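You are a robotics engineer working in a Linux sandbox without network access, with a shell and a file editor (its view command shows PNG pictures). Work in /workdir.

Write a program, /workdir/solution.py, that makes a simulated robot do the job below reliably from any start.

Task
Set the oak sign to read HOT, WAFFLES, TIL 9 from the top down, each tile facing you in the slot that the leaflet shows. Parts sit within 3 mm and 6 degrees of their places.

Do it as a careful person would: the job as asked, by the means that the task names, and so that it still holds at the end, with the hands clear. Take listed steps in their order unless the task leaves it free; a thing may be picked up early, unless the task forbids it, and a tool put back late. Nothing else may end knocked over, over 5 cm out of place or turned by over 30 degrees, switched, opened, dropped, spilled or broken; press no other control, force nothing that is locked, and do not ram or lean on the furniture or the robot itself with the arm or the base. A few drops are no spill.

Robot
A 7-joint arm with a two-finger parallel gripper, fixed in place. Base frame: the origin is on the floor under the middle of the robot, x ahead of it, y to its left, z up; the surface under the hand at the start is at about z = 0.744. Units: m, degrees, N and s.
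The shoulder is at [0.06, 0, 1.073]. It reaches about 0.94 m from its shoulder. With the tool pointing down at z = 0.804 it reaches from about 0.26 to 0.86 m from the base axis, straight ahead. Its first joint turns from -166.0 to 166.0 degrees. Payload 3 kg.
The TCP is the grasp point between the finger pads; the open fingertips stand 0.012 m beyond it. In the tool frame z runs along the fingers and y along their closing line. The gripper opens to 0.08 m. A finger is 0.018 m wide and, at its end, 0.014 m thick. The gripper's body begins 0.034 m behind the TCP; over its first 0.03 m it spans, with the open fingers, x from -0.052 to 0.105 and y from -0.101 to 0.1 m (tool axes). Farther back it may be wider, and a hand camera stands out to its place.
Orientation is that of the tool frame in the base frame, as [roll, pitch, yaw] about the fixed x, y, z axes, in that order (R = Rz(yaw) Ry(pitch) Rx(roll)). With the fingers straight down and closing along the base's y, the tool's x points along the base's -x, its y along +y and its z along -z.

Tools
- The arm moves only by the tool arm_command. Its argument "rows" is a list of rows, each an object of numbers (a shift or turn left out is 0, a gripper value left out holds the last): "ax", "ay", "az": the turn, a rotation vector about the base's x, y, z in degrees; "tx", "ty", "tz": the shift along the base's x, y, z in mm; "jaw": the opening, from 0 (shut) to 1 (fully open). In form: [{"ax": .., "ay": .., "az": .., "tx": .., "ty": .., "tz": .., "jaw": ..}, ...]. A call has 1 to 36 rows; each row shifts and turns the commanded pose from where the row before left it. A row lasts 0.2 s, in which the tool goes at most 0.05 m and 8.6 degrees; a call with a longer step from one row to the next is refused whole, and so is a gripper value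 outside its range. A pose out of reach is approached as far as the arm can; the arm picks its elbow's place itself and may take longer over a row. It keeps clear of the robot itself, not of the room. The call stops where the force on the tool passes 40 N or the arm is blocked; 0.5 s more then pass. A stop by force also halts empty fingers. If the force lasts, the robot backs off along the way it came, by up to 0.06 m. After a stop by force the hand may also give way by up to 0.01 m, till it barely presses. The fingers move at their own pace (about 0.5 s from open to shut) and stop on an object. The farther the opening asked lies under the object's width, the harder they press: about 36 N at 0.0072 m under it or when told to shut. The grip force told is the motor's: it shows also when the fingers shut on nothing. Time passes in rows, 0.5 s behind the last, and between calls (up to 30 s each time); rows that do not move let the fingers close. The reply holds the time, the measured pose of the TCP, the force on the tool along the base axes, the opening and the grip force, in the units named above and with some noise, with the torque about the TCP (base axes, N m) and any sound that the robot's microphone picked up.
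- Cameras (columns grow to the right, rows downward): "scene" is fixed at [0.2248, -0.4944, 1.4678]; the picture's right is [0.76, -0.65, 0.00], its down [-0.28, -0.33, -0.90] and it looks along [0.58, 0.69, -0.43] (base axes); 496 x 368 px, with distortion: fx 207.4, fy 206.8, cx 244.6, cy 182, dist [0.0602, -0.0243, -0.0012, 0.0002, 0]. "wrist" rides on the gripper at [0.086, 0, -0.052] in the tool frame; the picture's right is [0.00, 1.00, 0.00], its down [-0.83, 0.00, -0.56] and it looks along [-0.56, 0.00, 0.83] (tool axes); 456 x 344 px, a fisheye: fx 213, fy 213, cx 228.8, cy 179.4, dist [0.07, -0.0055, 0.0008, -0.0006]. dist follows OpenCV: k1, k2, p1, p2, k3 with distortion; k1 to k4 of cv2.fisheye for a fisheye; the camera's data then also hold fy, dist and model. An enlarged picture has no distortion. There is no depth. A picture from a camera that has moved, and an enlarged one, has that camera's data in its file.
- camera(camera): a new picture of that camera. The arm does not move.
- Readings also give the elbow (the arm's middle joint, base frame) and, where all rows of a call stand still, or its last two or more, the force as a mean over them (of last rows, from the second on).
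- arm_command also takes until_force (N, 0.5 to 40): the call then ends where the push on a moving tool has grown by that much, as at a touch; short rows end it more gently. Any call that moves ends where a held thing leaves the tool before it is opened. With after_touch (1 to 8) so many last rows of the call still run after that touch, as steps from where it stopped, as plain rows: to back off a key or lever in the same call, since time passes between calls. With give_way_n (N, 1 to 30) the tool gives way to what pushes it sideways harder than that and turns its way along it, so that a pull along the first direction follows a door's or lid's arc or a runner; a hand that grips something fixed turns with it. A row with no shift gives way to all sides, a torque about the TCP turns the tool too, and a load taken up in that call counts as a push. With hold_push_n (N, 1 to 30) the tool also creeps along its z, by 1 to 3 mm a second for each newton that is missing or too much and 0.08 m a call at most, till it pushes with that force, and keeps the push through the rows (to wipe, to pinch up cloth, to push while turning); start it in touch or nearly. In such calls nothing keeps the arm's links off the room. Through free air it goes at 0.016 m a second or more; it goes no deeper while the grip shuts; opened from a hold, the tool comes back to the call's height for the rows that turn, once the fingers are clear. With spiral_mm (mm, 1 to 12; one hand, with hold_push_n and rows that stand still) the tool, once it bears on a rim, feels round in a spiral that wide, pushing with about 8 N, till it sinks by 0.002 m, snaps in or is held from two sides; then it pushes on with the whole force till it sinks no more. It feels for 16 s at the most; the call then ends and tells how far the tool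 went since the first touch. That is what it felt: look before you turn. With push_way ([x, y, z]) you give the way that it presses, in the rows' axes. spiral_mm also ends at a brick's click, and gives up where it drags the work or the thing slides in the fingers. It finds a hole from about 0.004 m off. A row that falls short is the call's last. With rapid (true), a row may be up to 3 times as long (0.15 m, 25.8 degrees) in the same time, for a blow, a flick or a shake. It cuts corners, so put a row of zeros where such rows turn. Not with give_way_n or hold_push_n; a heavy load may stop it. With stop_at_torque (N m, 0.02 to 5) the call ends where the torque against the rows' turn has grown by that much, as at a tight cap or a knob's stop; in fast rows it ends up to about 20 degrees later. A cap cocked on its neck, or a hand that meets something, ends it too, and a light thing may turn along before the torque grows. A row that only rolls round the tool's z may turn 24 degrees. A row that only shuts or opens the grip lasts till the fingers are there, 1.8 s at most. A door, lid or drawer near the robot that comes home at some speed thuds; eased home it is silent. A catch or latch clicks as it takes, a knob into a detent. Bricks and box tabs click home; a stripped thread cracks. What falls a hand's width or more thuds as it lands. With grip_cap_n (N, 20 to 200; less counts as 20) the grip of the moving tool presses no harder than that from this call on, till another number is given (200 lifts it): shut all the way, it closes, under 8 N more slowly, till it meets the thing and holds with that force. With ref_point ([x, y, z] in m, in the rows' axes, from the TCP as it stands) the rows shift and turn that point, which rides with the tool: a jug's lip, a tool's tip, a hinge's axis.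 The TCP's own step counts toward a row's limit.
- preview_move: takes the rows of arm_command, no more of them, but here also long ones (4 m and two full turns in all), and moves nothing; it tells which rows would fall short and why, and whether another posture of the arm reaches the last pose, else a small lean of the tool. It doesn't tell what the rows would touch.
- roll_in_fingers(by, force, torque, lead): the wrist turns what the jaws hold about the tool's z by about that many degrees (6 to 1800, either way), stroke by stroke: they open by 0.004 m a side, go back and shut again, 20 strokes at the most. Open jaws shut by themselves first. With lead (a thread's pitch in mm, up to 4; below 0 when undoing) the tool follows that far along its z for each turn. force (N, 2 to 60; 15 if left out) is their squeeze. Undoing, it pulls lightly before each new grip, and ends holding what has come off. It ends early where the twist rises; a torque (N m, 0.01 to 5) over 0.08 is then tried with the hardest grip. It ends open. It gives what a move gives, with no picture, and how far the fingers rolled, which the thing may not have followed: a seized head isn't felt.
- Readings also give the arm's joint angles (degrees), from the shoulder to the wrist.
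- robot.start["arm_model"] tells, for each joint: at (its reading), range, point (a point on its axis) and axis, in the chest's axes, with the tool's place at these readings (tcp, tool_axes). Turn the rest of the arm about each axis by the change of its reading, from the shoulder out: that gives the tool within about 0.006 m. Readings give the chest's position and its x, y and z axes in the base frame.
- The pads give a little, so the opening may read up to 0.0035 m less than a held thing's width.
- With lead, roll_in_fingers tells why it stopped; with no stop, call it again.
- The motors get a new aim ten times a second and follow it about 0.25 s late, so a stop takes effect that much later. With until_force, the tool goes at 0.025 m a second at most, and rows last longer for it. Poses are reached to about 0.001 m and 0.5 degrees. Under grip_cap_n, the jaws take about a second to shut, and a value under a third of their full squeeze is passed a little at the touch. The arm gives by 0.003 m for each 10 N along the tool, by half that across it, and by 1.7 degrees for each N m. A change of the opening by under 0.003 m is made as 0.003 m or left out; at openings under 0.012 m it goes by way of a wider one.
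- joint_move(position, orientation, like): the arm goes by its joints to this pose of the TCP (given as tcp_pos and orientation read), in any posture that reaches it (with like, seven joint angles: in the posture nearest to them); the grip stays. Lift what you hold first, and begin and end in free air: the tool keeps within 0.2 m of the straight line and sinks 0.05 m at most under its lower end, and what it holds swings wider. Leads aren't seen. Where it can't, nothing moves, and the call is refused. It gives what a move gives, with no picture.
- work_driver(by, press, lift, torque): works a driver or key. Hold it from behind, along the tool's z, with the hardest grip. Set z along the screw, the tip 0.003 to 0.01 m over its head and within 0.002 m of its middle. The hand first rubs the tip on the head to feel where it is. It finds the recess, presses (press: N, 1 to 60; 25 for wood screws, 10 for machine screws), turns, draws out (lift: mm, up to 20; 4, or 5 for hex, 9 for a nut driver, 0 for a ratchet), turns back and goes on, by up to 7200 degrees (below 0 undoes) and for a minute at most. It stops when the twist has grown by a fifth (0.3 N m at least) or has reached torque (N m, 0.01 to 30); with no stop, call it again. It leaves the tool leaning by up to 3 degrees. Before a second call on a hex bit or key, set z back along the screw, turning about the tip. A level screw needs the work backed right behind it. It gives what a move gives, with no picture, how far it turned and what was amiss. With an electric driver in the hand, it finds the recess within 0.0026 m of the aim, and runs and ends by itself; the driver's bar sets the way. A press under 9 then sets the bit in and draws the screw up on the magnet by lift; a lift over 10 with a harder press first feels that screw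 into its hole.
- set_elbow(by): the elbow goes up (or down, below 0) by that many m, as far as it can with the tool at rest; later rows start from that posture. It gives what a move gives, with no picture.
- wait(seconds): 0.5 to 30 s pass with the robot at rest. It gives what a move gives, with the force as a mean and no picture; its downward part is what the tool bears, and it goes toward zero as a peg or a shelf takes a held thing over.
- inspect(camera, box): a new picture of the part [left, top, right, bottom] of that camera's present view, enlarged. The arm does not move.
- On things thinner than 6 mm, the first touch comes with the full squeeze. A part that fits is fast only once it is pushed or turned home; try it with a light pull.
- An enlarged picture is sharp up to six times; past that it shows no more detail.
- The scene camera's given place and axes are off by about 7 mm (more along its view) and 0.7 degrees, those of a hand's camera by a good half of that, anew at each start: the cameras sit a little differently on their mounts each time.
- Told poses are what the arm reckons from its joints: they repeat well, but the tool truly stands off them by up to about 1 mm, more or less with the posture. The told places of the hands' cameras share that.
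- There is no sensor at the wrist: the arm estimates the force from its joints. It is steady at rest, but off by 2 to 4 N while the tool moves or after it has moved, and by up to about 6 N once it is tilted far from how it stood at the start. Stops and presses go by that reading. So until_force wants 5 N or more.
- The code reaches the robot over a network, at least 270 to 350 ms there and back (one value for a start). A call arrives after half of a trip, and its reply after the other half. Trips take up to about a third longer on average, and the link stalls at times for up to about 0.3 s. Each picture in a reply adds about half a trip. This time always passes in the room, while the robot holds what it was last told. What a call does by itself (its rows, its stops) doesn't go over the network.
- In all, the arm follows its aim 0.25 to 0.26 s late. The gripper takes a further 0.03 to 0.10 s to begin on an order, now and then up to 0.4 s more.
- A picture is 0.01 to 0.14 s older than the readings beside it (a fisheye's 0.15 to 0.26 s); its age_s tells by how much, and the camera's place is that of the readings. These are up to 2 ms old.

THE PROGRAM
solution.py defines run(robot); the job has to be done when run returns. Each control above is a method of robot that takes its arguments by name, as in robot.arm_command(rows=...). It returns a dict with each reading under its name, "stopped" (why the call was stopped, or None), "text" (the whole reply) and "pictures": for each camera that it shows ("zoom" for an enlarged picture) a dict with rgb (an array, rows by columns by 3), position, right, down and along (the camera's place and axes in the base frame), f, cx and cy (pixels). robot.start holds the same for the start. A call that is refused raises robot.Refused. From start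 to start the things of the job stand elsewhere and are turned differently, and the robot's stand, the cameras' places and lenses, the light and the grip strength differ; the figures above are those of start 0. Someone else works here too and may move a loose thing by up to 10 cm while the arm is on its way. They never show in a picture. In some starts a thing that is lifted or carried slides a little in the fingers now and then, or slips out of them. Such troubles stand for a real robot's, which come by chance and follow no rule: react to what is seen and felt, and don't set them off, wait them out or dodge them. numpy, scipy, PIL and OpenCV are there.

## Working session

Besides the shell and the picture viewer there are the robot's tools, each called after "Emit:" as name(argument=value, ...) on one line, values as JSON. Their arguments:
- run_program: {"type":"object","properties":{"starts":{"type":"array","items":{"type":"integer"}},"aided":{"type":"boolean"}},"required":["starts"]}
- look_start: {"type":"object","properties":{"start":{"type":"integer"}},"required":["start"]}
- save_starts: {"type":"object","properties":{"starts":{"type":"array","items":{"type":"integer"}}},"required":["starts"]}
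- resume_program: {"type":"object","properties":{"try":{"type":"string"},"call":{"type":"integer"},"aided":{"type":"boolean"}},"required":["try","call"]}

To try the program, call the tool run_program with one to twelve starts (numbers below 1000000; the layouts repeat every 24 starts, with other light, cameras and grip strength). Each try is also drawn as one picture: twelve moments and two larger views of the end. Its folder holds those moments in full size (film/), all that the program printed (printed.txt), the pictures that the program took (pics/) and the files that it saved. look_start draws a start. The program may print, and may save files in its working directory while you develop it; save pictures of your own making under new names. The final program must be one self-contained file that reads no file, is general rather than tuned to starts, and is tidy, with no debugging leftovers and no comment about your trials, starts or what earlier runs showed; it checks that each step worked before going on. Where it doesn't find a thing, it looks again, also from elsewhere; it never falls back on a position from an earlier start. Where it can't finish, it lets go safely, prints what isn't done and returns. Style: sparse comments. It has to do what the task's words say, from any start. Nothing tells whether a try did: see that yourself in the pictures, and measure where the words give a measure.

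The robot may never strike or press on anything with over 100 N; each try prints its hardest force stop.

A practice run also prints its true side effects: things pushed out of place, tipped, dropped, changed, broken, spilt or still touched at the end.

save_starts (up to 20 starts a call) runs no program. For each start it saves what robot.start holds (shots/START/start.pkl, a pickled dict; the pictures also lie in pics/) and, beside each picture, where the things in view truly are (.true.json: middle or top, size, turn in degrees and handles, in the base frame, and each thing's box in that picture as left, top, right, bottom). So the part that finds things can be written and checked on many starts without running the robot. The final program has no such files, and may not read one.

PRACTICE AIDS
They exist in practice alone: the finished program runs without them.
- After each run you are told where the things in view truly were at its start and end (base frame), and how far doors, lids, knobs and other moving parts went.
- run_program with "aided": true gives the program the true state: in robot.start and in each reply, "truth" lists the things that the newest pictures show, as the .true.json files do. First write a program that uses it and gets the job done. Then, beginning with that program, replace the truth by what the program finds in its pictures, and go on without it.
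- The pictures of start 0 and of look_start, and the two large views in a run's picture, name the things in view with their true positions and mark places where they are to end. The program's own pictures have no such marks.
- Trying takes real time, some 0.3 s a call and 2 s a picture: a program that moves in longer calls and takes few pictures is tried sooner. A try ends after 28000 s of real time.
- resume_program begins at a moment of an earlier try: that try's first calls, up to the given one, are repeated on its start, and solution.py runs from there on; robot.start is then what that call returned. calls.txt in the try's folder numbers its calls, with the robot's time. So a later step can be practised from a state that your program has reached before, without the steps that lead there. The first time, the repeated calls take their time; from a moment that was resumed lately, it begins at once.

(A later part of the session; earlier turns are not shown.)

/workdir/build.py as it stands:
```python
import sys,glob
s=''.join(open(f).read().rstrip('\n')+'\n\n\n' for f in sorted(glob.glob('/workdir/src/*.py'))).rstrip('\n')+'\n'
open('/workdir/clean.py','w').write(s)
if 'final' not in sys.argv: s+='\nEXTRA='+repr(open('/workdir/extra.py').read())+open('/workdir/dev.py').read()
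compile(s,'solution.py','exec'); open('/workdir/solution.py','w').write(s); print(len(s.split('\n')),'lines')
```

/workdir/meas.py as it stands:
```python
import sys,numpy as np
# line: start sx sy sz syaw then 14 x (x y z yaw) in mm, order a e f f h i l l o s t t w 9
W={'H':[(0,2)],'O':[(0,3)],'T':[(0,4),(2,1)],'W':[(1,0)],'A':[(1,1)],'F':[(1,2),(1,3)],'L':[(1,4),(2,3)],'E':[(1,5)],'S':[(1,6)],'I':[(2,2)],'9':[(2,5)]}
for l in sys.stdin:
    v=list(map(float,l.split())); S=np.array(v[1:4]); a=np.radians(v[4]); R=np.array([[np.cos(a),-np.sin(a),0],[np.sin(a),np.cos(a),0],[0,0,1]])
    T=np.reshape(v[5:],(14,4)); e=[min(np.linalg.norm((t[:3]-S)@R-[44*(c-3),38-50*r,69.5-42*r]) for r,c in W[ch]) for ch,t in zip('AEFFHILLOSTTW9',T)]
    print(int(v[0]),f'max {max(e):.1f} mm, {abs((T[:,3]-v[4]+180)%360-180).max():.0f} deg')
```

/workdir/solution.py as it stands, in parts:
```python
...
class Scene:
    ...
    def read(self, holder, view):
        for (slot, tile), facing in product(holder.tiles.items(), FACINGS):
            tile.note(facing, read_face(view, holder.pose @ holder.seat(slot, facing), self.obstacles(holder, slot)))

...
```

View /workdir/runs/032_start600287/film.png

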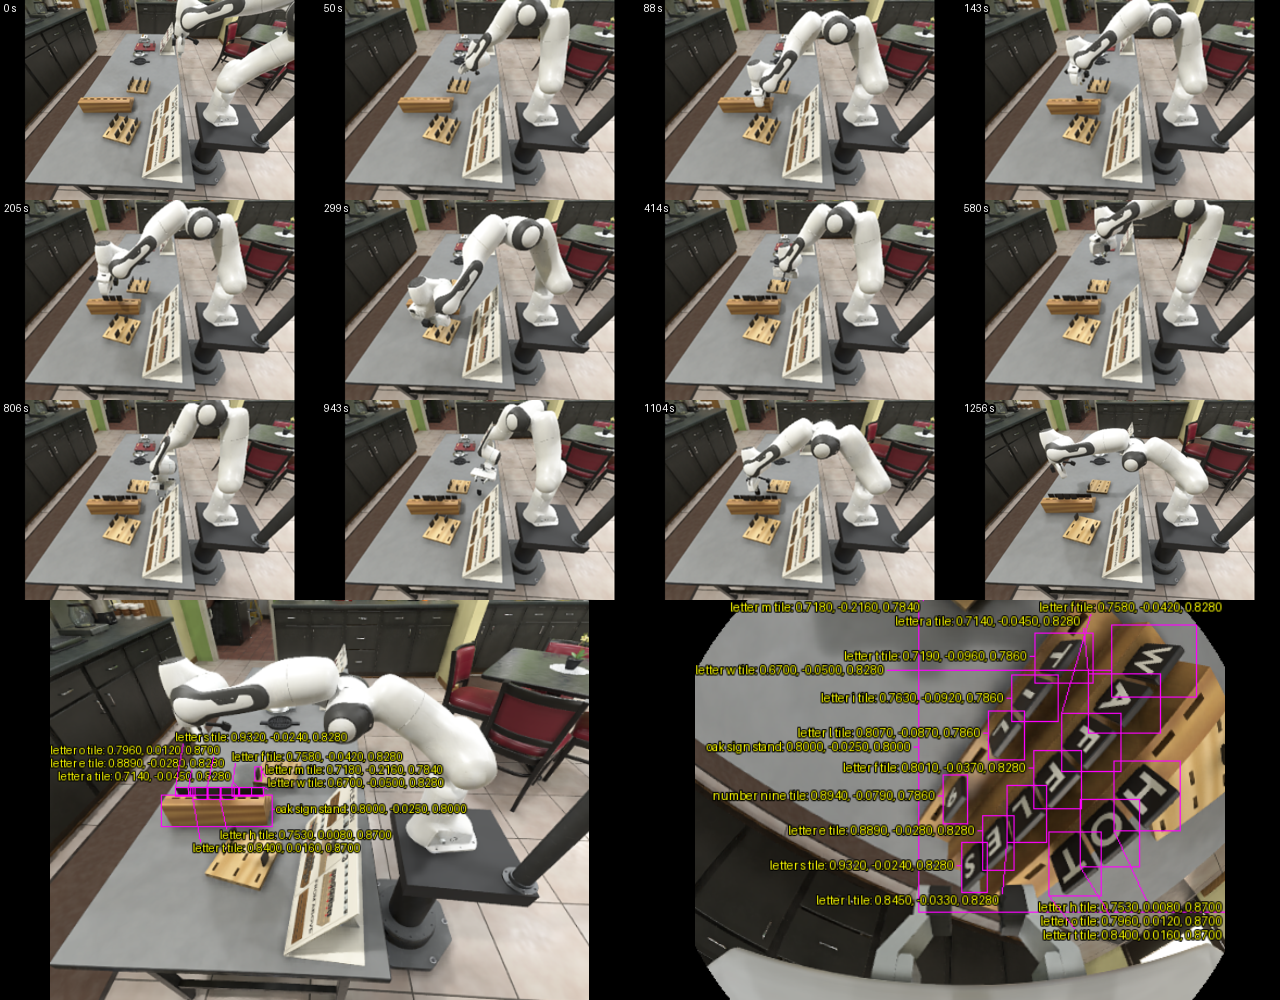

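```bash
cd /workdir && python build.py final && cp solution.py solution_final33.py && python - <<'E'
import ast,re,collections
s=open('/workdir/solution.py').read(); t=ast.parse(s)
words=collections.Counter(re.findall(r'[A-Za-z_]\w*',s))
names=set()
for n in ast.walk(t):
    if isinstance(n,(ast.FunctionDef,ast.ClassDef)): names.add(n.name)
    if isinstance(n,ast.Name) and isinstance(n.ctx,ast.Store): names.add(n.id)
    if isinstance(n,ast.Attribute) and isinstance(n.ctx,ast.Store): names.add(n.attr)
    if isinstance(n,ast.alias): names.add(n.asname or n.name)
print('used once:',[n for n in names if words[n]<2]); print('long:',[i for i,l in enumerate(s.split('\n')) if len(l)>120])
print(re.findall(r'.*(?:open\(|pickle|truth|print\().*',s))
E
sed -n 1,60p solution.py; sed -n 160,250p solution.py
```

```text
2090 lines
used once: ['run', '__add__']
long: []
['def leaflet_print():', '    points, shades = leaflet_print()', '        print(f"A loose tile {why}.")', '            print(f"The {WANTED[target]} or its slot is out of reach.")', '                print(f"Trying again: {trouble}.")', '            print(f"Stopped: {trouble}.")', '        print(f"Not done: {WANTED[slot]} in row {slot // 7 + 1}, slot {slot % 7 + 1}.")']
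"""Sets the oak sign to HOT / WAFFLES / TIL 9, row by row from the top.

Lengths are in metres, angles in degrees, and poses are 4x4 matrices in the base frame.
"""
from collections import Counter
from contextlib import suppress
from dataclasses import dataclass, field
from functools import cache, partial
from itertools import chain, product

import cv2
import numpy as np
from numpy.linalg import inv, norm
from scipy.ndimage import gaussian_filter1d, map_coordinates
from scipy.optimize import least_squares, minimize
from scipy.spatial import ConvexHull
from scipy.spatial.transform import Rotation

SIGN = ("  HOT  ", "WAFFLES", " TIL 9 ")  # slot by slot, as on the leaflet
WANTED = {slot: letter for slot, letter in enumerate("".join(SIGN)) if letter != " "}


class Trouble(Exception):
    """A step that did not work."""


# ---------------------------------------------------------------- geometry

def shift(x=0.0, y=0.0, z=0.0):
    pose = np.eye(4)
    pose[:3, 3] = x, y, z
    return pose


def turn(axes, angles):
    pose = np.eye(4)
    pose[:3, :3] = Rotation.from_euler(axes, angles, degrees=True).as_matrix()
    return pose


def level(x, y, z, yaw):
    return shift(x, y, z) @ turn("z", yaw)


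def shifts(moves):
    poses = np.tile(np.eye(4), (len(moves), 1, 1))
    poses[:, :np.shape(moves)[1], 3] = moves
    return poses


def square(span, step):
    """A level grid of points round the origin."""
    line = step * np.arange(-round(span / step), round(span / step) + 1)
    return np.stack(np.meshgrid(line, line, [0.0], indexing="ij"), -1)[:, :, 0]


def apply(pose, points):
    return np.asarray(points) @ pose[:3, :3].T + pose[:3, 3]


        np.minimum.at(least, n, gaps.max(1))
        return least


# ---------------------------------------------------------------- the things
# Each thing's frame has x to its right, y to its back and z up from its foot.

TILE_THICK, TILE_HEIGHT, TAB = 0.007, 0.059, 0.012
TILE_BODY = Boxes.spanning((-0.0188, 0.0188, -0.0035, 0.0035, TAB, TILE_HEIGHT))
TILE = TILE_BODY + Boxes.spanning((-0.013, 0.013, -0.0035, 0.0035, 0, TAB + 0.003))
TILE_MIDDLE = shift(z=0.032)
SLOT_HALF = (0.0135, 0.004)
SHEET = shift(0, -0.0965, 0.002) @ turn("x", 62)
LEAFLET = (Boxes.spanning((-0.21, 0.21, 0, 0.298, -0.003, 0)).at(SHEET)
           + Boxes.spanning((-0.21, 0.21, -0.0965, 0.0965, 0, 0.004), (-0.17, 0.17, 0, 0.07, 0, 0.17)))
FACINGS = (1, -1)


@dataclass(eq=False)
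class Tile:
    letter: str = "?"
    facing: int = 1  # -1 if it faces its holder's back
    likeness: dict = field(default_factory=dict)  # (facing, letter) -> best match so far

    def note(self, facing, matches):
        for letter, match in matches.items():
            self.likeness[facing, letter] = max(match, self.likeness.get((facing, letter), -1))
        if matches:
            second, first = sorted(self.likeness, key=self.likeness.get)[-2:]
            if self.likeness[first] > max(0.8, self.likeness[second] + 0.05):
                self.facing, self.letter = first

    def is_blank(self, facing):
        return max((match for (side, _), match in self.likeness.items() if side == facing), default=1) < 0.6


class Holder:
    """A wooden body with slots: the stand or a rack."""

    def __init__(self, name, body, mouths, pitches, depth, symmetry):
        self.name, self.body, self.pitches, self.depth, self.symmetry = name, body, pitches, depth, symmetry
        self.mouths = np.array(mouths)
        self.tiles = {}
        self.pose = self.home = None

    def seat(self, slot, facing=1):
        return shift(*self.mouths[slot]) @ shift(z=-self.depth) @ np.diag([facing, facing, 1, 1])

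    def look_alikes(self, pose):
        """The poses one slot to either side of this one."""
        return [pose @ shift(*np.multiply(side, pitch)) for pitch in self.pitches for side in (-1, 1)]

    def unflipped(self, pose):
        """Of the poses in which the body looks the same, the one that is turned least from where it stood."""
        turned = 0 if self.pose is None else bearing(pose[:3, 0]) - bearing(self.pose[:3, 0])
        return pose @ turn("z", -self.symmetry * round(turned / self.symmetry))

    def tile_boxes(self, without=None):
        return sum((TILE_BODY.at(self.seat(s)) for s in self.tiles if s != without), Boxes())

    def boxes(self, without=None):
        return self.body + self.tile_boxes(without)


def middle_of(tile_pose):
    return (tile_pose @ TILE_MIDDLE)[:3, 3]


def is_seated(pose, seat):
    foot, top = apply(inv(seat) @ pose, [(0, 0, 0), (0, 0, TILE_HEIGHT)])
    return norm(foot) < 0.0035 and norm(top[:2]) < 0.005


def new_stand():
    body = Boxes.spanning(*[(-0.168, 0.168, 0.025 - 0.05 * row, 0.075, 0, 0.104 - 0.042 * row) for row in range(3)])
    mouths = [(0.044 * column, 0.038 - 0.05 * row, 0.104 - 0.042 * row) for row in range(3) for column in range(-3, 4)]
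    return Holder("stand", body, mouths, [(0.044, 0)], 0.012, 360)


def new_rack():
    mouths = [(0.056 * column, -0.07 * row, 0.0188) for row in (-1, 0, 1) for column in (-1, 0, 1)]
    body = Boxes.spanning((-0.0847, 0.0847, -0.088, 0.088, 0, 0.0188))
    rack = Holder("rack", body, mouths, [(0.056, 0), (0, 0.07)], 0.0128, 180)
    rack.tiles = {slot: Tile() for slot in range(9)}
    return rack


# ---------------------------------------------------------------- the robot's shape

SHOULDER = np.array([0.06, 0.0, 1.073])
UPPER_ARM, FOREARM, ELBOW_OFFSET, WRIST_OFFSET, TOOL_LENGTH = 0.316, 0.384, 0.0825, 0.088, 0.207
```

Emit:
run_program(starts=[731040,52346,918412,264078,377048,845314,130212,699998,411136,573354,88820,960502], aided=false)

```text
start 731040: the program ran to its end; ended at 590 s after 275 calls; force stops 0; side effects: none; picture: runs/033_start731040/film.png
truly, at the start (base frame, m): oak sign stand middle [0.747, 0.021, 0.8], turned -27.0 degrees; letter a tile middle [0.765, -0.311, 0.784], turned 105.0 degrees; letter e tile middle [0.75, -0.257, 0.784], turned 105.0 degrees; letter f tile middle [0.736, -0.203, 0.784], turned 105.0 degrees; letter f tile middle [0.832, -0.293, 0.784], turned 105.0 degrees; letter h tile middle [0.818, -0.239, 0.784], turned 105.0 degrees; letter i tile middle [0.804, -0.185, 0.784], turned 105.0 degrees; letter l tile middle [0.9, -0.276, 0.784], turned 105.0 degrees; letter l tile middle [0.886, -0.221, 0.784], turned 105.0 degrees; letter o tile middle [0.585, 0.258, 0.784], turned 84.0 degrees; letter s tile middle [0.596, 0.37, 0.784], turned 84.0 degrees; letter t tile middle [0.655, 0.251, 0.784], turned 84.0 degrees; letter t tile middle [0.66, 0.307, 0.784], turned 84.0 degrees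; letter w tile middle [0.666, 0.363, 0.784], turned 84.0 degrees; number nine tile middle [0.73, 0.3, 0.784], turned 84.0 degrees; waffle sign leaflet middle [0.387, 0.153, 0.881], turned 96.0 degrees
truly, at the end (base frame, m): oak sign stand middle [0.747, 0.021, 0.8], turned -27.0 degrees; letter a tile middle [0.663, 0.05, 0.828], turned -27.0 degrees; letter e tile middle [0.82, -0.029, 0.828], turned -27.0 degrees; letter f tile middle [0.741, 0.011, 0.828], turned -27.0 degrees; letter f tile middle [0.702, 0.03, 0.828], turned -27.0 degrees; letter h tile middle [0.725, 0.075, 0.87], turned -27.0 degrees; letter i tile middle [0.679, -0.014, 0.786], turned -27.0 degrees; letter l tile middle [0.78, -0.01, 0.828], turned -27.0 degrees; letter l tile middle [0.718, -0.034, 0.786], turned -27.0 degrees; letter o tile middle [0.764, 0.055, 0.87], turned -27.0 degrees; letter s tile middle [0.859, -0.049, 0.828], turned -27.0 degrees; letter t tile middle [0.64, 0.006, 0.786], turned -27.0 degrees; letter t tile middle [0.803, 0.036, 0.87], turned -27.0 degrees; letter w tile middle [0.624, 0.07, 0.828], turned -27.0 degrees; number nine tile middle [0.797, -0.074, 0.786], turned -27.0 degrees; waffle sign leaflet middle [0.387, 0.153, 0.881], turned 96.0 degrees

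start 52346: the program ran to its end; ended at 596 s after 264 calls; force stops 0; side effects: none; picture: runs/033_start52346/film.png
truly, at the start (base frame, m): oak sign stand middle [0.671, -0.229, 0.796], turned -98.0 degrees; letter a tile middle [0.566, -0.568, 0.78], turned 75.0 degrees; letter e tile middle [0.581, -0.514, 0.78], turned 75.0 degrees; letter f tile middle [0.595, -0.46, 0.78], turned 75.0 degrees; letter f tile middle [0.634, -0.587, 0.78], turned 75.0 degrees; letter h tile middle [0.648, -0.533, 0.78], turned 75.0 degrees; letter i tile middle [0.663, -0.479, 0.78], turned 75.0 degrees; letter l tile middle [0.701, -0.605, 0.78], turned 75.0 degrees; letter l tile middle [0.716, -0.551, 0.78], turned 75.0 degrees; letter o tile middle [0.625, 0.054, 0.78], turned 104.0 degrees; letter s tile middle [0.598, 0.163, 0.78], turned 104.0 degrees; letter t tile middle [0.693, 0.071, 0.78], turned 104.0 degrees; letter t tile middle [0.679, 0.126, 0.78], turned 104.0 degrees; letter w tile middle [0.666, 0.18, 0.78], turned 104.0 degrees; number nine tile middle [0.747, 0.143, 0.78], turned 104.0 degrees; waffle sign leaflet middle [0.403, 0.097, 0.877], turned 85.0 degrees
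truly, at the end (base frame, m): oak sign stand middle [0.671, -0.229, 0.796], turned -98.0 degrees; letter a tile middle [0.672, -0.14, 0.824], turned -98.0 degrees; letter e tile middle [0.647, -0.314, 0.824], turned -98.0 degrees; letter f tile middle [0.659, -0.227, 0.824], turned -99.0 degrees; letter f tile middle [0.665, -0.183, 0.824], turned -98.0 degrees; letter h tile middle [0.715, -0.191, 0.866], turned -98.0 degrees; letter i tile middle [0.616, -0.176, 0.782], turned -99.0 degrees; letter l tile middle [0.653, -0.271, 0.824], turned -98.0 degrees; letter l tile middle [0.61, -0.22, 0.782], turned -98.0 degrees; letter o tile middle [0.709, -0.235, 0.866], turned -98.0 degrees; letter s tile middle [0.641, -0.358, 0.824], turned -98.0 degrees; letter t tile middle [0.702, -0.278, 0.866], turned -98.0 degrees; letter t tile middle [0.622, -0.133, 0.782], turned -98.0 degrees; letter w tile middle [0.678, -0.096, 0.824], turned -98.0 degrees; number nine tile middle [0.597, -0.307, 0.782], turned -98.0 degrees; letter m tile middle [0.73, -0.5, 0.78], turned 72.0 degrees

start 918412: the program ran to its end; ended at 496 s after 253 calls; force stops 0; side effects: none; picture: runs/033_start918412/film.png
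truly, at the start (base frame, m): oak sign stand middle [0.648, 0.376, 0.799], turned -172.0 degrees; letter a tile middle [0.671, 0.639, 0.782], turned -102.0 degrees; letter e tile middle [0.659, 0.585, 0.782], turned -102.0 degrees; letter f tile middle [0.647, 0.53, 0.782], turned -102.0 degrees; letter f tile middle [0.602, 0.654, 0.782], turned -102.0 degrees; letter h tile middle [0.59, 0.6, 0.782], turned -102.0 degrees; letter i tile middle [0.578, 0.545, 0.782], turned -102.0 degrees; letter l tile middle [0.534, 0.669, 0.782], turned -102.0 degrees; letter l tile middle [0.522, 0.615, 0.782], turned -102.0 degrees; letter o tile middle [0.773, 0.123, 0.782], turned -124.0 degrees; letter s tile middle [0.711, 0.03, 0.782], turned -124.0 degrees; letter t tile middle [0.715, 0.162, 0.782], turned -124.0 degrees; letter t tile middle [0.684, 0.115, 0.782], turned -124.0 degrees; letter w tile middle [0.652, 0.069, 0.782], turned -124.0 degrees; number nine tile middle [0.625, 0.154, 0.782], turned -124.0 degrees; letter m tile middle [0.51, 0.56, 0.782], turned -102.0 degrees
truly, at the end (base frame, m): oak sign stand middle [0.648, 0.376, 0.799], turned -172.0 degrees; letter a tile middle [0.733, 0.401, 0.826], turned -172.0 degrees; letter e tile middle [0.559, 0.375, 0.826], turned -172.0 degrees; letter f tile middle [0.645, 0.388, 0.826], turned -172.0 degrees; letter f tile middle [0.689, 0.394, 0.826], turned -172.0 degrees; letter h tile middle [0.697, 0.345, 0.868], turned -172.0 degrees; letter i tile middle [0.682, 0.444, 0.784], turned -172.0 degrees; letter l tile middle [0.602, 0.381, 0.826], turned -172.0 degrees; letter l tile middle [0.639, 0.437, 0.784], turned -172.0 degrees; letter o tile middle [0.653, 0.339, 0.868], turned -172.0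 degrees; letter s tile middle [0.516, 0.369, 0.826], turned -172.0 degrees; letter t tile middle [0.61, 0.332, 0.868], turned -172.0 degrees; letter t tile middle [0.726, 0.45, 0.784], turned -172.0 degrees; letter w tile middle [0.776, 0.407, 0.826], turned -172.0 degrees; number nine tile middle [0.552, 0.424, 0.784], turned -172.0 degrees; tile holder middle [0.592, 0.601, 0.756], turned -101.0 degrees

start 264078: the program ran to its end; ended at 1231 s after 550 calls; force stops 0; side effects: none; picture: runs/033_start264078/film.png
truly, at the start (base frame, m): oak sign stand middle [0.58, 0.545, 0.784], turned -127.0 degrees; letter a tile middle [0.729, 0.218, 0.767], turned 123.0 degrees; letter e tile middle [0.699, 0.266, 0.767], turned 123.0 degrees; letter f tile middle [0.668, 0.313, 0.767], turned 123.0 degrees; letter f tile middle [0.788, 0.256, 0.767], turned 123.0 degrees; letter h tile middle [0.758, 0.303, 0.767], turned 123.0 degrees; letter i tile middle [0.727, 0.35, 0.767], turned 123.0 degrees; letter l tile middle [0.847, 0.294, 0.767], turned 123.0 degrees; letter l tile middle [0.817, 0.341, 0.767], turned 123.0 degrees; letter o tile middle [0.372, 0.658, 0.767], turned 157.0 degrees; letter s tile middle [0.269, 0.702, 0.767], turned 157.0 degrees; letter t tile middle [0.399, 0.723, 0.767], turned 157.0 degrees; letter t tile middle [0.348, 0.744, 0.767], turned 157.0 degrees; letter w tile middle [0.296, 0.766, 0.767], turned 157.0 degrees; number nine tile middle [0.375, 0.809, 0.767], turned 157.0 degrees; waffle sign leaflet middle [0.164, 0.579, 0.864], turned 136.0 degrees
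truly, at the end (base frame, m): oak sign stand middle [0.571, 0.533, 0.784], turned -128.0 degrees; letter a tile middle [0.616, 0.609, 0.811], turned -128.0 degrees; letter e tile middle [0.508, 0.471, 0.811], turned -128.0 degrees; letter f tile middle [0.561, 0.54, 0.811], turned -128.0 degrees; letter f tile middle [0.589, 0.574, 0.811], turned -128.0 degrees; letter h tile middle [0.628, 0.544, 0.853], turned -128.0 degrees; letter i tile middle [0.549, 0.606, 0.769], turned -128.0 degrees; letter l tile middle [0.535, 0.506, 0.811], turned -128.0 degrees; letter l tile middle [0.522, 0.571, 0.769], turned -128.0 degrees; letter o tile middle [0.601, 0.51, 0.853], turned -128.0 degrees; letter s tile middle [0.481, 0.436, 0.811], turned -128.0 degrees; letter t tile middle [0.574, 0.474, 0.853], turned -128.0 degrees; letter t tile middle [0.576, 0.641, 0.769], turned -128.0 degrees; letter w tile middle [0.643, 0.644, 0.811], turned -128.0 degrees; number nine tile middle [0.468, 0.501, 0.769], turned -128.0 degrees; number six tile middle [0.431, 0.781, 0.767], turned 154.0 degrees
Trying again: a tile slipped out of the fingers.

start 377048: the program ran to its end; ended at 613 s after 289 calls; force stops 0; side effects: none; picture: runs/033_start377048/film.png
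truly, at the start (base frame, m): oak sign stand middle [0.718, -0.22, 0.8], turned 150.0 degrees; letter a tile middle [0.549, -0.518, 0.784], turned 55.0 degrees; letter e tile middle [0.581, -0.472, 0.784], turned 55.0 degrees; letter f tile middle [0.613, -0.426, 0.784], turned 55.0 degrees; letter f tile middle [0.607, -0.558, 0.784], turned 55.0 degrees; letter h tile middle [0.639, -0.512, 0.784], turned 55.0 degrees; letter i tile middle [0.671, -0.466, 0.784], turned 55.0 degrees; letter l tile middle [0.664, -0.598, 0.784], turned 55.0 degrees; letter l tile middle [0.696, -0.552, 0.784], turned 55.0 degrees; letter o tile middle [0.62, 0.054, 0.784], turned 70.0 degrees; letter s tile middle [0.658, 0.16, 0.784], turned 70.0 degrees; letter t tile middle [0.686, 0.03, 0.784], turned 70.0 degrees; letter t tile middle [0.705, 0.083, 0.784], turned 70.0 degrees; letter w tile middle [0.724, 0.136, 0.784], turned 70.0 degrees; number nine tile middle [0.77, 0.059, 0.784], turned 70.0 degrees; waffle sign leaflet middle [0.376, -0.022, 0.881], turned 86.0 degrees
truly, at the end (base frame, m): oak sign stand middle [0.718, -0.22, 0.8], turned 150.0 degrees; letter a tile middle [0.801, -0.254, 0.828], turned 150.0 degrees; letter e tile middle [0.648, -0.165, 0.828], turned 150.0 degrees; letter f tile middle [0.724, -0.209, 0.828], turned 150.0 degrees; letter f tile middle [0.762, -0.231, 0.828], turned 150.0 degrees; letter h tile middle [0.738, -0.274, 0.87], turned 150.0 degrees; letter i tile middle [0.788, -0.188, 0.786], turned 150.0 degrees; letter l tile middle [0.686, -0.187, 0.828], turned 150.0 degrees; letter l tile middle [0.749, -0.166, 0.786], turned 150.0 degrees; letter o tile middle [0.699, -0.253, 0.87], turned 150.0 degrees; letter s tile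 middle [0.61, -0.144, 0.828], turned 150.0 degrees; letter t tile middle [0.826, -0.21, 0.786], turned 150.0 degrees; letter t tile middle [0.661, -0.231, 0.87], turned 150.0 degrees; letter w tile middle [0.838, -0.275, 0.828], turned 150.0 degrees; number nine tile middle [0.673, -0.122, 0.786], turned 150.0 degrees; number six tile middle [0.752, 0.007, 0.784], turned 70.0 degrees

start 845314: the program ran to its end; ended at 611 s after 280 calls; force stops 0; side effects: none; picture: runs/033_start845314/film.png
truly, at the start (base frame, m): oak sign stand middle [0.769, -0.146, 0.797], turned -16.0 degrees; letter a tile middle [0.549, -0.457, 0.781], turned 85.0 degrees; letter e tile middle [0.553, -0.402, 0.781], turned 85.0 degrees; letter f tile middle [0.558, -0.346, 0.781], turned 85.0 degrees; letter f tile middle [0.618, -0.463, 0.781], turned 85.0 degrees; letter h tile middle [0.623, -0.408, 0.781], turned 85.0 degrees; letter i tile middle [0.628, -0.352, 0.781], turned 85.0 degrees; letter l tile middle [0.688, -0.469, 0.781], turned 85.0 degrees; letter l tile middle [0.693, -0.413, 0.781], turned 85.0 degrees; letter o tile middle [0.679, 0.046, 0.781], turned 73.0 degrees; letter s tile middle [0.712, 0.153, 0.781], turned 73.0 degrees; letter t tile middle [0.746, 0.026, 0.781], turned 73.0 degrees; letter t tile middle [0.762, 0.079, 0.781], turned 73.0 degrees; letter w tile middle [0.779, 0.133, 0.781], turned 73.0 degrees; number nine tile middle [0.829, 0.059, 0.781], turned 73.0 degrees; waffle sign leaflet middle [0.42, -0.038, 0.878], turned 104.0 degrees
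truly, at the end (base frame, m): oak sign stand middle [0.769, -0.146, 0.797], turned -16.0 degrees; letter a tile middle [0.681, -0.132, 0.825], turned -16.0 degrees; letter e tile middle [0.85, -0.182, 0.825], turned -17.0 degrees; letter f tile middle [0.765, -0.158, 0.825], turned -16.0 degrees; letter f tile middle [0.723, -0.145, 0.825], turned -17.0 degrees; letter h tile middle [0.738, -0.097, 0.867], turned -16.0 degrees; letter i tile middle [0.709, -0.193, 0.783], turned -16.0 degrees; letter l tile middle [0.808, -0.17, 0.825], turned -16.0 degrees; letter l tile middle [0.752, -0.206, 0.783], turned -16.0 degrees; letter o tile middle [0.779, -0.11, 0.867], turned -16.0 degrees; letter s tile middle [0.892, -0.195, 0.825], turned -17.0 degrees; letter t tile middle [0.668, -0.181, 0.783], turned -17.0 degrees; letter t tile middle [0.822, -0.122, 0.867], turned -16.0 degrees; letter w tile middle [0.639, -0.12, 0.825], turned -16.0 degrees; number nine tile middle [0.836, -0.231, 0.783], turned -16.0 degrees; number six tile middle [0.813, 0.005, 0.781], turned 73.0 degrees

start 130212: the program ran to its end; ended at 619 s after 288 calls; force stops 0; side effects: none; picture: runs/033_start130212/film.png
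truly, at the start (base frame, m): oak sign stand middle [0.795, -0.059, 0.784], turned 93.0 degrees; letter a tile middle [0.655, -0.452, 0.767], turned 116.0 degrees; letter e tile middle [0.63, -0.402, 0.767], turned 116.0 degrees; letter f tile middle [0.605, -0.352, 0.767], turned 116.0 degrees; letter f tile middle [0.717, -0.421, 0.767], turned 116.0 degrees; letter h tile middle [0.693, -0.371, 0.767], turned 116.0 degrees; letter i tile middle [0.668, -0.321, 0.767], turned 116.0 degrees; letter l tile middle [0.78, -0.39, 0.767], turned 116.0 degrees; letter l tile middle [0.755, -0.34, 0.767], turned 116.0 degrees; letter o tile middle [0.74, 0.176, 0.767], turned 119.0 degrees; letter s tile middle [0.686, 0.274, 0.767], turned 119.0 degrees; letter t tile middle [0.801, 0.209, 0.767], turned 119.0 degrees; letter t tile middle [0.774, 0.258, 0.767], turned 119.0 degrees; letter w tile middle [0.747, 0.307, 0.767], turned 119.0 degrees; number nine tile middle [0.836, 0.292, 0.767], turned 119.0 degrees; waffle sign leaflet middle [0.514, 0.173, 0.864], turned 106.0 degrees
truly, at the end (base frame, m): oak sign stand middle [0.796, -0.063, 0.784], turned 93.0 degrees; letter a tile middle [0.814, -0.149, 0.811], turned 93.0 degrees; letter e tile middle [0.803, 0.025, 0.811], turned 93.0 degrees; letter f tile middle [0.808, -0.062, 0.811], turned 93.0 degrees; letter f tile middle [0.811, -0.106, 0.811], turned 93.0 degrees; letter h tile middle [0.761, -0.109, 0.853], turned 93.0 degrees; letter i tile middle [0.861, -0.102, 0.769], turned 93.0 degrees; letter l tile middle [0.806, -0.018, 0.811], turned 93.0 degrees; letter l tile middle [0.858, -0.059, 0.769], turned 93.0 degrees; letter o tile middle [0.759, -0.065, 0.853], turned 93.0 degrees; letter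 s tile middle [0.801, 0.069, 0.811], turned 93.0 degrees; letter t tile middle [0.756, -0.021, 0.853], turned 93.0 degrees; letter t tile middle [0.863, -0.147, 0.769], turned 93.0 degrees; letter w tile middle [0.816, -0.194, 0.811], turned 93.0 degrees; number nine tile middle [0.853, 0.029, 0.769], turned 93.0 degrees; number six tile middle [0.863, 0.236, 0.767], turned 117.0 degrees

start 699998: the program ran to its end; ended at 619 s after 305 calls; force stops 0; side effects: none; picture: runs/033_start699998/film.png
truly, at the start (base frame, m): oak sign stand middle [0.811, -0.038, 0.788], turned 54.0 degrees; letter a tile middle [0.649, -0.416, 0.771], turned 81.0 degrees; letter e tile middle [0.657, -0.361, 0.771], turned 81.0 degrees; letter f tile middle [0.666, -0.306, 0.771], turned 81.0 degrees; letter f tile middle [0.718, -0.427, 0.771], turned 81.0 degrees; letter h tile middle [0.727, -0.372, 0.771], turned 81.0 degrees; letter i tile middle [0.735, -0.316, 0.771], turned 81.0 degrees; letter l tile middle [0.787, -0.438, 0.771], turned 81.0 degrees; letter l tile middle [0.796, -0.383, 0.771], turned 81.0 degrees; letter o tile middle [0.688, 0.226, 0.771], turned 124.0 degrees; letter s tile middle [0.626, 0.319, 0.771], turned 124.0 degrees; letter t tile middle [0.747, 0.264, 0.771], turned 124.0 degrees; letter t tile middle [0.716, 0.311, 0.771], turned 124.0 degrees; letter w tile middle [0.685, 0.358, 0.771], turned 124.0 degrees; number nine tile middle [0.774, 0.35, 0.771], turned 124.0 degrees; waffle sign leaflet middle [0.405, 0.197, 0.868], turned 85.0 degrees
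truly, at the end (base frame, m): oak sign stand middle [0.809, -0.041, 0.788], turned 55.0 degrees; letter a tile middle [0.768, -0.12, 0.815], turned 55.0 degrees; letter e tile middle [0.87, 0.024, 0.815], turned 55.0 degrees; letter f tile middle [0.819, -0.048, 0.815], turned 55.0 degrees; letter f tile middle [0.794, -0.084, 0.815], turned 55.0 degrees; letter h tile middle [0.753, -0.055, 0.857], turned 55.0 degrees; letter i tile middle [0.835, -0.113, 0.773], turned 55.0 degrees; letter l tile middle [0.844, -0.012, 0.815], turned 55.0 degrees; letter l tile middle [0.86, -0.077, 0.773], turned 55.0 degrees; letter o tile middle [0.779, -0.019, 0.857], turned 55.0 degrees; letter s tile middle [0.895, 0.06, 0.815], turned 55.0 degrees; letter t tile middle [0.804, 0.016, 0.857], turned 55.0 degrees; letter t tile middle [0.809, -0.149, 0.773], turned 55.0 degrees; letter w tile middle [0.743, -0.156, 0.815], turned 55.0 degrees; number nine tile middle [0.911, -0.005, 0.773], turned 55.0 degrees; number six tile middle [0.805, 0.303, 0.771], turned 124.0 degrees

start 411136: the program ran to its end; ended at 916 s after 428 calls; force stops 0; side effects: none; picture: runs/033_start411136/film.png
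truly, at the start (base frame, m): oak sign stand middle [0.586, 0.588, 0.797], turned 46.0 degrees; letter a tile middle [0.679, 0.252, 0.781], turned 104.0 degrees; letter e tile middle [0.665, 0.307, 0.781], turned 104.0 degrees; letter f tile middle [0.652, 0.361, 0.781], turned 104.0 degrees; letter f tile middle [0.747, 0.269, 0.781], turned 104.0 degrees; letter h tile middle [0.733, 0.324, 0.781], turned 104.0 degrees; letter i tile middle [0.72, 0.378, 0.781], turned 104.0 degrees; letter l tile middle [0.815, 0.286, 0.781], turned 104.0 degrees; letter l tile middle [0.801, 0.34, 0.781], turned 104.0 degrees; letter o tile middle [0.328, 0.645, 0.781], turned 130.0 degrees; letter s tile middle [0.257, 0.731, 0.781], turned 130.0 degrees; letter t tile middle [0.382, 0.69, 0.781], turned 130.0 degrees; letter t tile middle [0.346, 0.733, 0.781], turned 130.0 degrees; letter w tile middle [0.311, 0.776, 0.781], turned 130.0 degrees; number nine tile middle [0.4, 0.778, 0.781], turned 130.0 degrees
truly, at the end (base frame, m): oak sign stand middle [0.498, 0.636, 0.797], turned 43.0 degrees; letter a tile middle [0.443, 0.567, 0.825], turned 43.0 degrees; letter e tile middle [0.57, 0.687, 0.825], turned 43.0 degrees; letter f tile middle [0.507, 0.627, 0.825], turned 43.0 degrees; letter f tile middle [0.475, 0.597, 0.825], turned 43.0 degrees; letter h tile middle [0.441, 0.633, 0.867], turned 43.0 degrees; letter i tile middle [0.51, 0.56, 0.783], turned 43.0 degrees; letter l tile middle [0.542, 0.591, 0.783], turned 43.0 degrees; letter l tile middle [0.538, 0.657, 0.825], turned 43.0 degrees; letter o tile middle [0.472, 0.663, 0.867], turned 43.0 degrees; letter s tile middle [0.603, 0.717, 0.825], turned 43.0 degrees; letter t tile middle [0.478,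 0.53, 0.783], turned 43.0 degrees; letter t tile middle [0.504, 0.693, 0.867], turned 43.0 degrees; letter w tile middle [0.411, 0.537, 0.825], turned 43.0 degrees; number nine tile middle [0.606, 0.651, 0.783], turned 43.0 degrees; waffle sign leaflet middle [0.216, 0.453, 0.878], turned 144.0 degrees
Trying again: the tile cannot be brought to its slot as it is held.

start 573354: the program ran to its end; ended at 701 s after 338 calls; force stops 0; side effects: none; picture: runs/033_start573354/film.png
truly, at the start (base frame, m): oak sign stand middle [0.706, 0.46, 0.791], turned 21.0 degrees; letter a tile middle [0.849, 0.087, 0.774], turned 167.0 degrees; letter e tile middle [0.794, 0.099, 0.774], turned 167.0 degrees; letter f tile middle [0.739, 0.111, 0.774], turned 167.0 degrees; letter f tile middle [0.864, 0.155, 0.774], turned 167.0 degrees; letter h tile middle [0.809, 0.167, 0.774], turned 167.0 degrees; letter i tile middle [0.755, 0.18, 0.774], turned 167.0 degrees; letter l tile middle [0.879, 0.223, 0.774], turned 167.0 degrees; letter l tile middle [0.825, 0.236, 0.774], turned 167.0 degrees; letter o tile middle [0.439, 0.565, 0.774], turned 114.0 degrees; letter s tile middle [0.393, 0.667, 0.774], turned 114.0 degrees; letter t tile middle [0.503, 0.594, 0.774], turned 114.0 degrees; letter t tile middle [0.48, 0.645, 0.774], turned 114.0 degrees; letter w tile middle [0.457, 0.696, 0.774], turned 114.0 degrees; number nine tile middle [0.544, 0.674, 0.774], turned 114.0 degrees; waffle sign leaflet middle [0.311, 0.366, 0.871], turned 147.0 degrees
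truly, at the end (base frame, m): oak sign stand middle [0.699, 0.428, 0.791], turned 8.0 degrees; letter a tile middle [0.614, 0.404, 0.818], turned 8.0 degrees; letter e tile middle [0.787, 0.429, 0.818], turned 8.0 degrees; letter f tile middle [0.7, 0.416, 0.818], turned 8.0 degrees; letter f tile middle [0.658, 0.41, 0.818], turned 8.0 degrees; letter h tile middle [0.65, 0.46, 0.86], turned 8.0 degrees; letter i tile middle [0.665, 0.36, 0.776], turned 8.0 degrees; letter l tile middle [0.744, 0.422, 0.818], turned 8.0 degrees; letter l tile middle [0.708, 0.366, 0.776], turned 8.0 degrees; letter o tile middle [0.693, 0.466, 0.86], turned 8.0 degrees; letter s tile middle [0.831, 0.435, 0.818], turned 8.0 degrees; letter t tile middle [0.621, 0.354, 0.776], turned 8.0 degrees; letter t tile middle [0.737, 0.472, 0.86], turned 8.0 degrees; letter w tile middle [0.571, 0.398, 0.818], turned 8.0 degrees; number nine tile middle [0.795, 0.379, 0.776], turned 8.0 degrees; letter m tile middle [0.772, 0.247, 0.774], turned 167.0 degrees

start 88820: the program ran to its end; ended at 537 s after 260 calls; force stops 0; side effects: none; picture: runs/033_start88820/film.png
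truly, at the start (base frame, m): oak sign stand middle [0.621, 0.441, 0.798], turned -7.0 degrees; letter a tile middle [0.761, 0.032, 0.781], turned 140.0 degrees; letter e tile middle [0.718, 0.068, 0.781], turned 140.0 degrees; letter f tile middle [0.675, 0.104, 0.781], turned 140.0 degrees; letter f tile middle [0.806, 0.086, 0.781], turned 140.0 degrees; letter h tile middle [0.763, 0.122, 0.781], turned 140.0 degrees; letter i tile middle [0.72, 0.158, 0.781], turned 140.0 degrees; letter l tile middle [0.851, 0.139, 0.781], turned 140.0 degrees; letter l tile middle [0.808, 0.175, 0.781], turned 140.0 degrees; letter o tile middle [0.365, 0.567, 0.781], turned 133.0 degrees; letter s tile middle [0.29, 0.649, 0.781], turned 133.0 degrees; letter t tile middle [0.417, 0.614, 0.781], turned 133.0 degrees; letter t tile middle [0.379, 0.655, 0.781], turned 133.0 degrees; letter w tile middle [0.341, 0.697, 0.781], turned 133.0 degrees; number nine tile middle [0.431, 0.703, 0.781], turned 133.0 degrees; waffle sign leaflet middle [0.272, 0.334, 0.878], turned 142.0 degrees
truly, at the end (base frame, m): oak sign stand middle [0.621, 0.441, 0.798], turned -7.0 degrees; letter a tile middle [0.532, 0.44, 0.825], turned -8.0 degrees; letter e tile middle [0.707, 0.418, 0.825], turned -8.0 degrees; letter f tile middle [0.62, 0.429, 0.825], turned -8.0 degrees; letter f tile middle [0.576, 0.435, 0.825], turned -8.0 degrees; letter h tile middle [0.583, 0.484, 0.867], turned -8.0 degrees; letter i tile middle [0.569, 0.385, 0.783], turned -7.0 degrees; letter l tile middle [0.663, 0.423, 0.825], turned -7.0 degrees; letter l tile middle [0.613, 0.379, 0.783], turned -8.0 degrees; letter o tile middle [0.626, 0.479, 0.867], turned -7.0 degrees; letter s tile middle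 [0.75, 0.412, 0.825], turned -7.0 degrees; letter t tile middle [0.526, 0.39, 0.783], turned -7.0 degrees; letter t tile middle [0.67, 0.473, 0.867], turned -7.0 degrees; letter w tile middle [0.489, 0.446, 0.825], turned -8.0 degrees; number nine tile middle [0.7, 0.368, 0.783], turned -7.0 degrees; waffle sign leaflet middle [0.272, 0.334, 0.878], turned 142.0 degrees

start 960502: the program ran to its end; ended at 821 s after 344 calls; force stops 0; side effects: none; picture: runs/033_start960502/film.png
truly, at the start (base frame, m): oak sign stand middle [0.801, -0.136, 0.785], turned -15.0 degrees; letter a tile middle [0.461, -0.478, 0.768], turned 49.0 degrees; letter e tile middle [0.498, -0.436, 0.768], turned 49.0 degrees; letter f tile middle [0.535, -0.394, 0.768], turned 49.0 degrees; letter f tile middle [0.514, -0.524, 0.768], turned 49.0 degrees; letter h tile middle [0.551, -0.482, 0.768], turned 49.0 degrees; letter i tile middle [0.588, -0.44, 0.768], turned 49.0 degrees; letter l tile middle [0.566, -0.571, 0.768], turned 49.0 degrees; letter l tile middle [0.603, -0.529, 0.768], turned 49.0 degrees; letter o tile middle [0.704, 0.042, 0.768], turned 101.0 degrees; letter s tile middle [0.683, 0.152, 0.768], turned 101.0 degrees; letter t tile middle [0.772, 0.055, 0.768], turned 101.0 degrees; letter t tile middle [0.762, 0.11, 0.768], turned 101.0 degrees; letter w tile middle [0.752, 0.165, 0.768], turned 101.0 degrees; number nine tile middle [0.831, 0.123, 0.768], turned 101.0 degrees; waffle sign leaflet middle [0.435, 0.062, 0.866], turned 73.0 degrees
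truly, at the end (base frame, m): oak sign stand middle [0.792, -0.134, 0.785], turned -15.0 degrees; letter a tile middle [0.704, -0.123, 0.812], turned -15.0 degrees; letter e tile middle [0.873, -0.168, 0.812], turned -15.0 degrees; letter f tile middle [0.788, -0.145, 0.812], turned -15.0 degrees; letter f tile middle [0.747, -0.134, 0.812], turned -15.0 degrees; letter h tile middle [0.759, -0.086, 0.854], turned -15.0 degrees; letter i tile middle [0.733, -0.183, 0.77], turned -15.0 degrees; letter l tile middle [0.831, -0.157, 0.812], turned -15.0 degrees; letter l tile middle [0.775, -0.194, 0.77], turned -15.0 degrees; letter o tile middle [0.801, -0.097, 0.854], turned -15.0 degrees; letter s tile middle [0.916, -0.18, 0.812], turned -15.0 degrees; letter t tile middle [0.844, -0.109, 0.854], turned -15.0 degrees; letter t tile middle [0.691, -0.171, 0.77], turned -15.0 degrees; letter w tile middle [0.662, -0.111, 0.812], turned -15.0 degrees; number nine tile middle [0.86, -0.217, 0.77], turned -15.0 degrees; letter m tile middle [0.64, -0.487, 0.768], turned 49.0 degrees
```

```bash
cd /workdir && python meas.py <<'E'
731040 747 21 800 -27 663 50 828 -27 820 -29 828 -27 741 11 828 -27 702 30 828 -27 725 75 870 -27 679 -14 786 -27 780 -10 828 -27 718 -34 786 -27 764 55 870 -27 859 -49 828 -27 640 6 786 -27 803 36 870 -27 624 70 828 -27 797 -74 786 -27
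52346 671 -229 796 -98 672 -140 824 -98 647 -314 824 -98 659 -227 824 -99 665 -183 824 -98 715 -191 866 -98 616 -176 782 -99 653 -271 824 -98 610 -220 782 -98 709 -235 866 -98 641 -358 824 -98 702 -278 866 -98 622 -133 782 -98 678 -96 824 -98 597 -307 782 -98
918412 648 376 799 -172 733 401 826 -172 559 375 826 -172 645 388 826 -172 689 394 826 -172 697 345 868 -172 682 444 784 -172 602 381 826 -172 639 437 784 -172 653 339 868 -172 516 369 826 -172 610 332 868 -172 726 450 784 -172 776 407 826 -172 552 424 784 -172
264078 571 533 784 -128 616 609 811 -128 508 471 811 -128 561 540 811 -128 589 574 811 -128 628 544 853 -128 549 606 769 -128 535 506 811 -128 522 571 769 -128 601 510 853 -128 481 436 811 -128 574 474 853 -128 576 641 769 -128 643 644 811 -128 468 501 769 -128
377048 718 -220 800 150 801 -254 828 150 648 -165 828 150 724 -209 828 150 762 -231 828 150 738 -274 870 150 788 -188 786 150 686 -187 828 150 749 -166 786 150 699 -253 870 150 610 -144 828 150 826 -210 786 150 661 -231 870 150 838 -275 828 150 673 -122 786 150
845314 769 -146 797 -16 681 -132 825 -16 850 -182 825 -17 765 -158 825 -16 723 -145 825 -17 738 -97 867 -16 709 -193 783 -16 808 -170 825 -16 752 -206 783 -16 779 -110 867 -16 892 -195 825 -17 668 -181 783 -17 822 -122 867 -16 639 -120 825 -16 836 -231 783 -16
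130212 796 -63 784 93 814 -149 811 93 803 25 811 93 808 -62 811 93 811 -106 811 93 761 -109 853 93 861 -102 769 93 806 -18 811 93 858 -59 769 93 759 -65 853 93 801 69 811 93 756 -21 853 93 863 -147 769 93 816 -194 811 93 853 29 769 93
699998 809 -41 788 55 768 -120 815 55 870 24 815 55 819 -48 815 55 794 -84 815 55 753 -55 857 55 835 -113 773 55 844 -12 815 55 860 -77 773 55 779 -19 857 55 895 60 815 55 804 16 857 55 809 -149 773 55 743 -156 815 55 911 -5 773 55
411136 498 636 797 43 443 567 825 43 570 687 825 43 507 627 825 43 475 597 825 43 441 633 867 43 510 560 783 43 542 591 783 43 538 657 825 43 472 663 867 43 603 717 825 43 478 530 783 43 504 693 867 43 411 537 825 43 606 651 783 43
573354 699 428 791 8 614 404 818 8 787 429 818 8 700 416 818 8 658 410 818 8 650 460 860 8 665 360 776 8 744 422 818 8 708 366 776 8 693 466 860 8 831 435 818 8 621 354 776 8 737 472 860 8 571 398 818 8 795 379 776 8
88820 621 441 798 -7 532 440 825 -8 707 418 825 -8 620 429 825 -8 576 435 825 -8 583 484 867 -8 569 385 783 -7 663 423 825 -7 613 379 783 -8 626 479 867 -7 750 412 825 -7 526 390 783 -7 670 473 867 -7 489 446 825 -8 700 368 783 -7
960502 792 -134 785 -15 704 -123 812 -15 873 -168 812 -15 788 -145 812 -15 747 -134 812 -15 759 -86 854 -15 733 -183 770 -15 831 -157 812 -15 775 -194 770 -15 801 -97 854 -15 916 -180 812 -15 844 -109 854 -15 691 -171 770 -15 662 -111 812 -15 860 -217 770 -15
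E
cmp solution.py solution_final33.py && cmp solution.py runs/033_start88820/solution.py && echo same; grep -n -A4 "^def apart" src/a_geom.py
```

```text
731040 max 1.3 mm, 0 deg
52346 max 1.0 mm, 1 deg
918412 max 1.4 mm, 0 deg
264078 max 1.2 mm, 0 deg
377048 max 1.4 mm, 0 deg
845314 max 1.4 mm, 1 deg
130212 max 2.0 mm, 0 deg
699998 max 1.3 mm, 0 deg
411136 max 2.2 mm, 0 deg
573354 max 1.2 mm, 0 deg
88820 max 1.2 mm, 1 deg
960502 max 1.2 mm, 0 deg
same
89:def apart(a, b, lever=0.1):
90-    move, rotation = difference(a, b)
91-    return np.hypot(norm(move), lever * np.radians(norm(rotation)))
92-
93-
```

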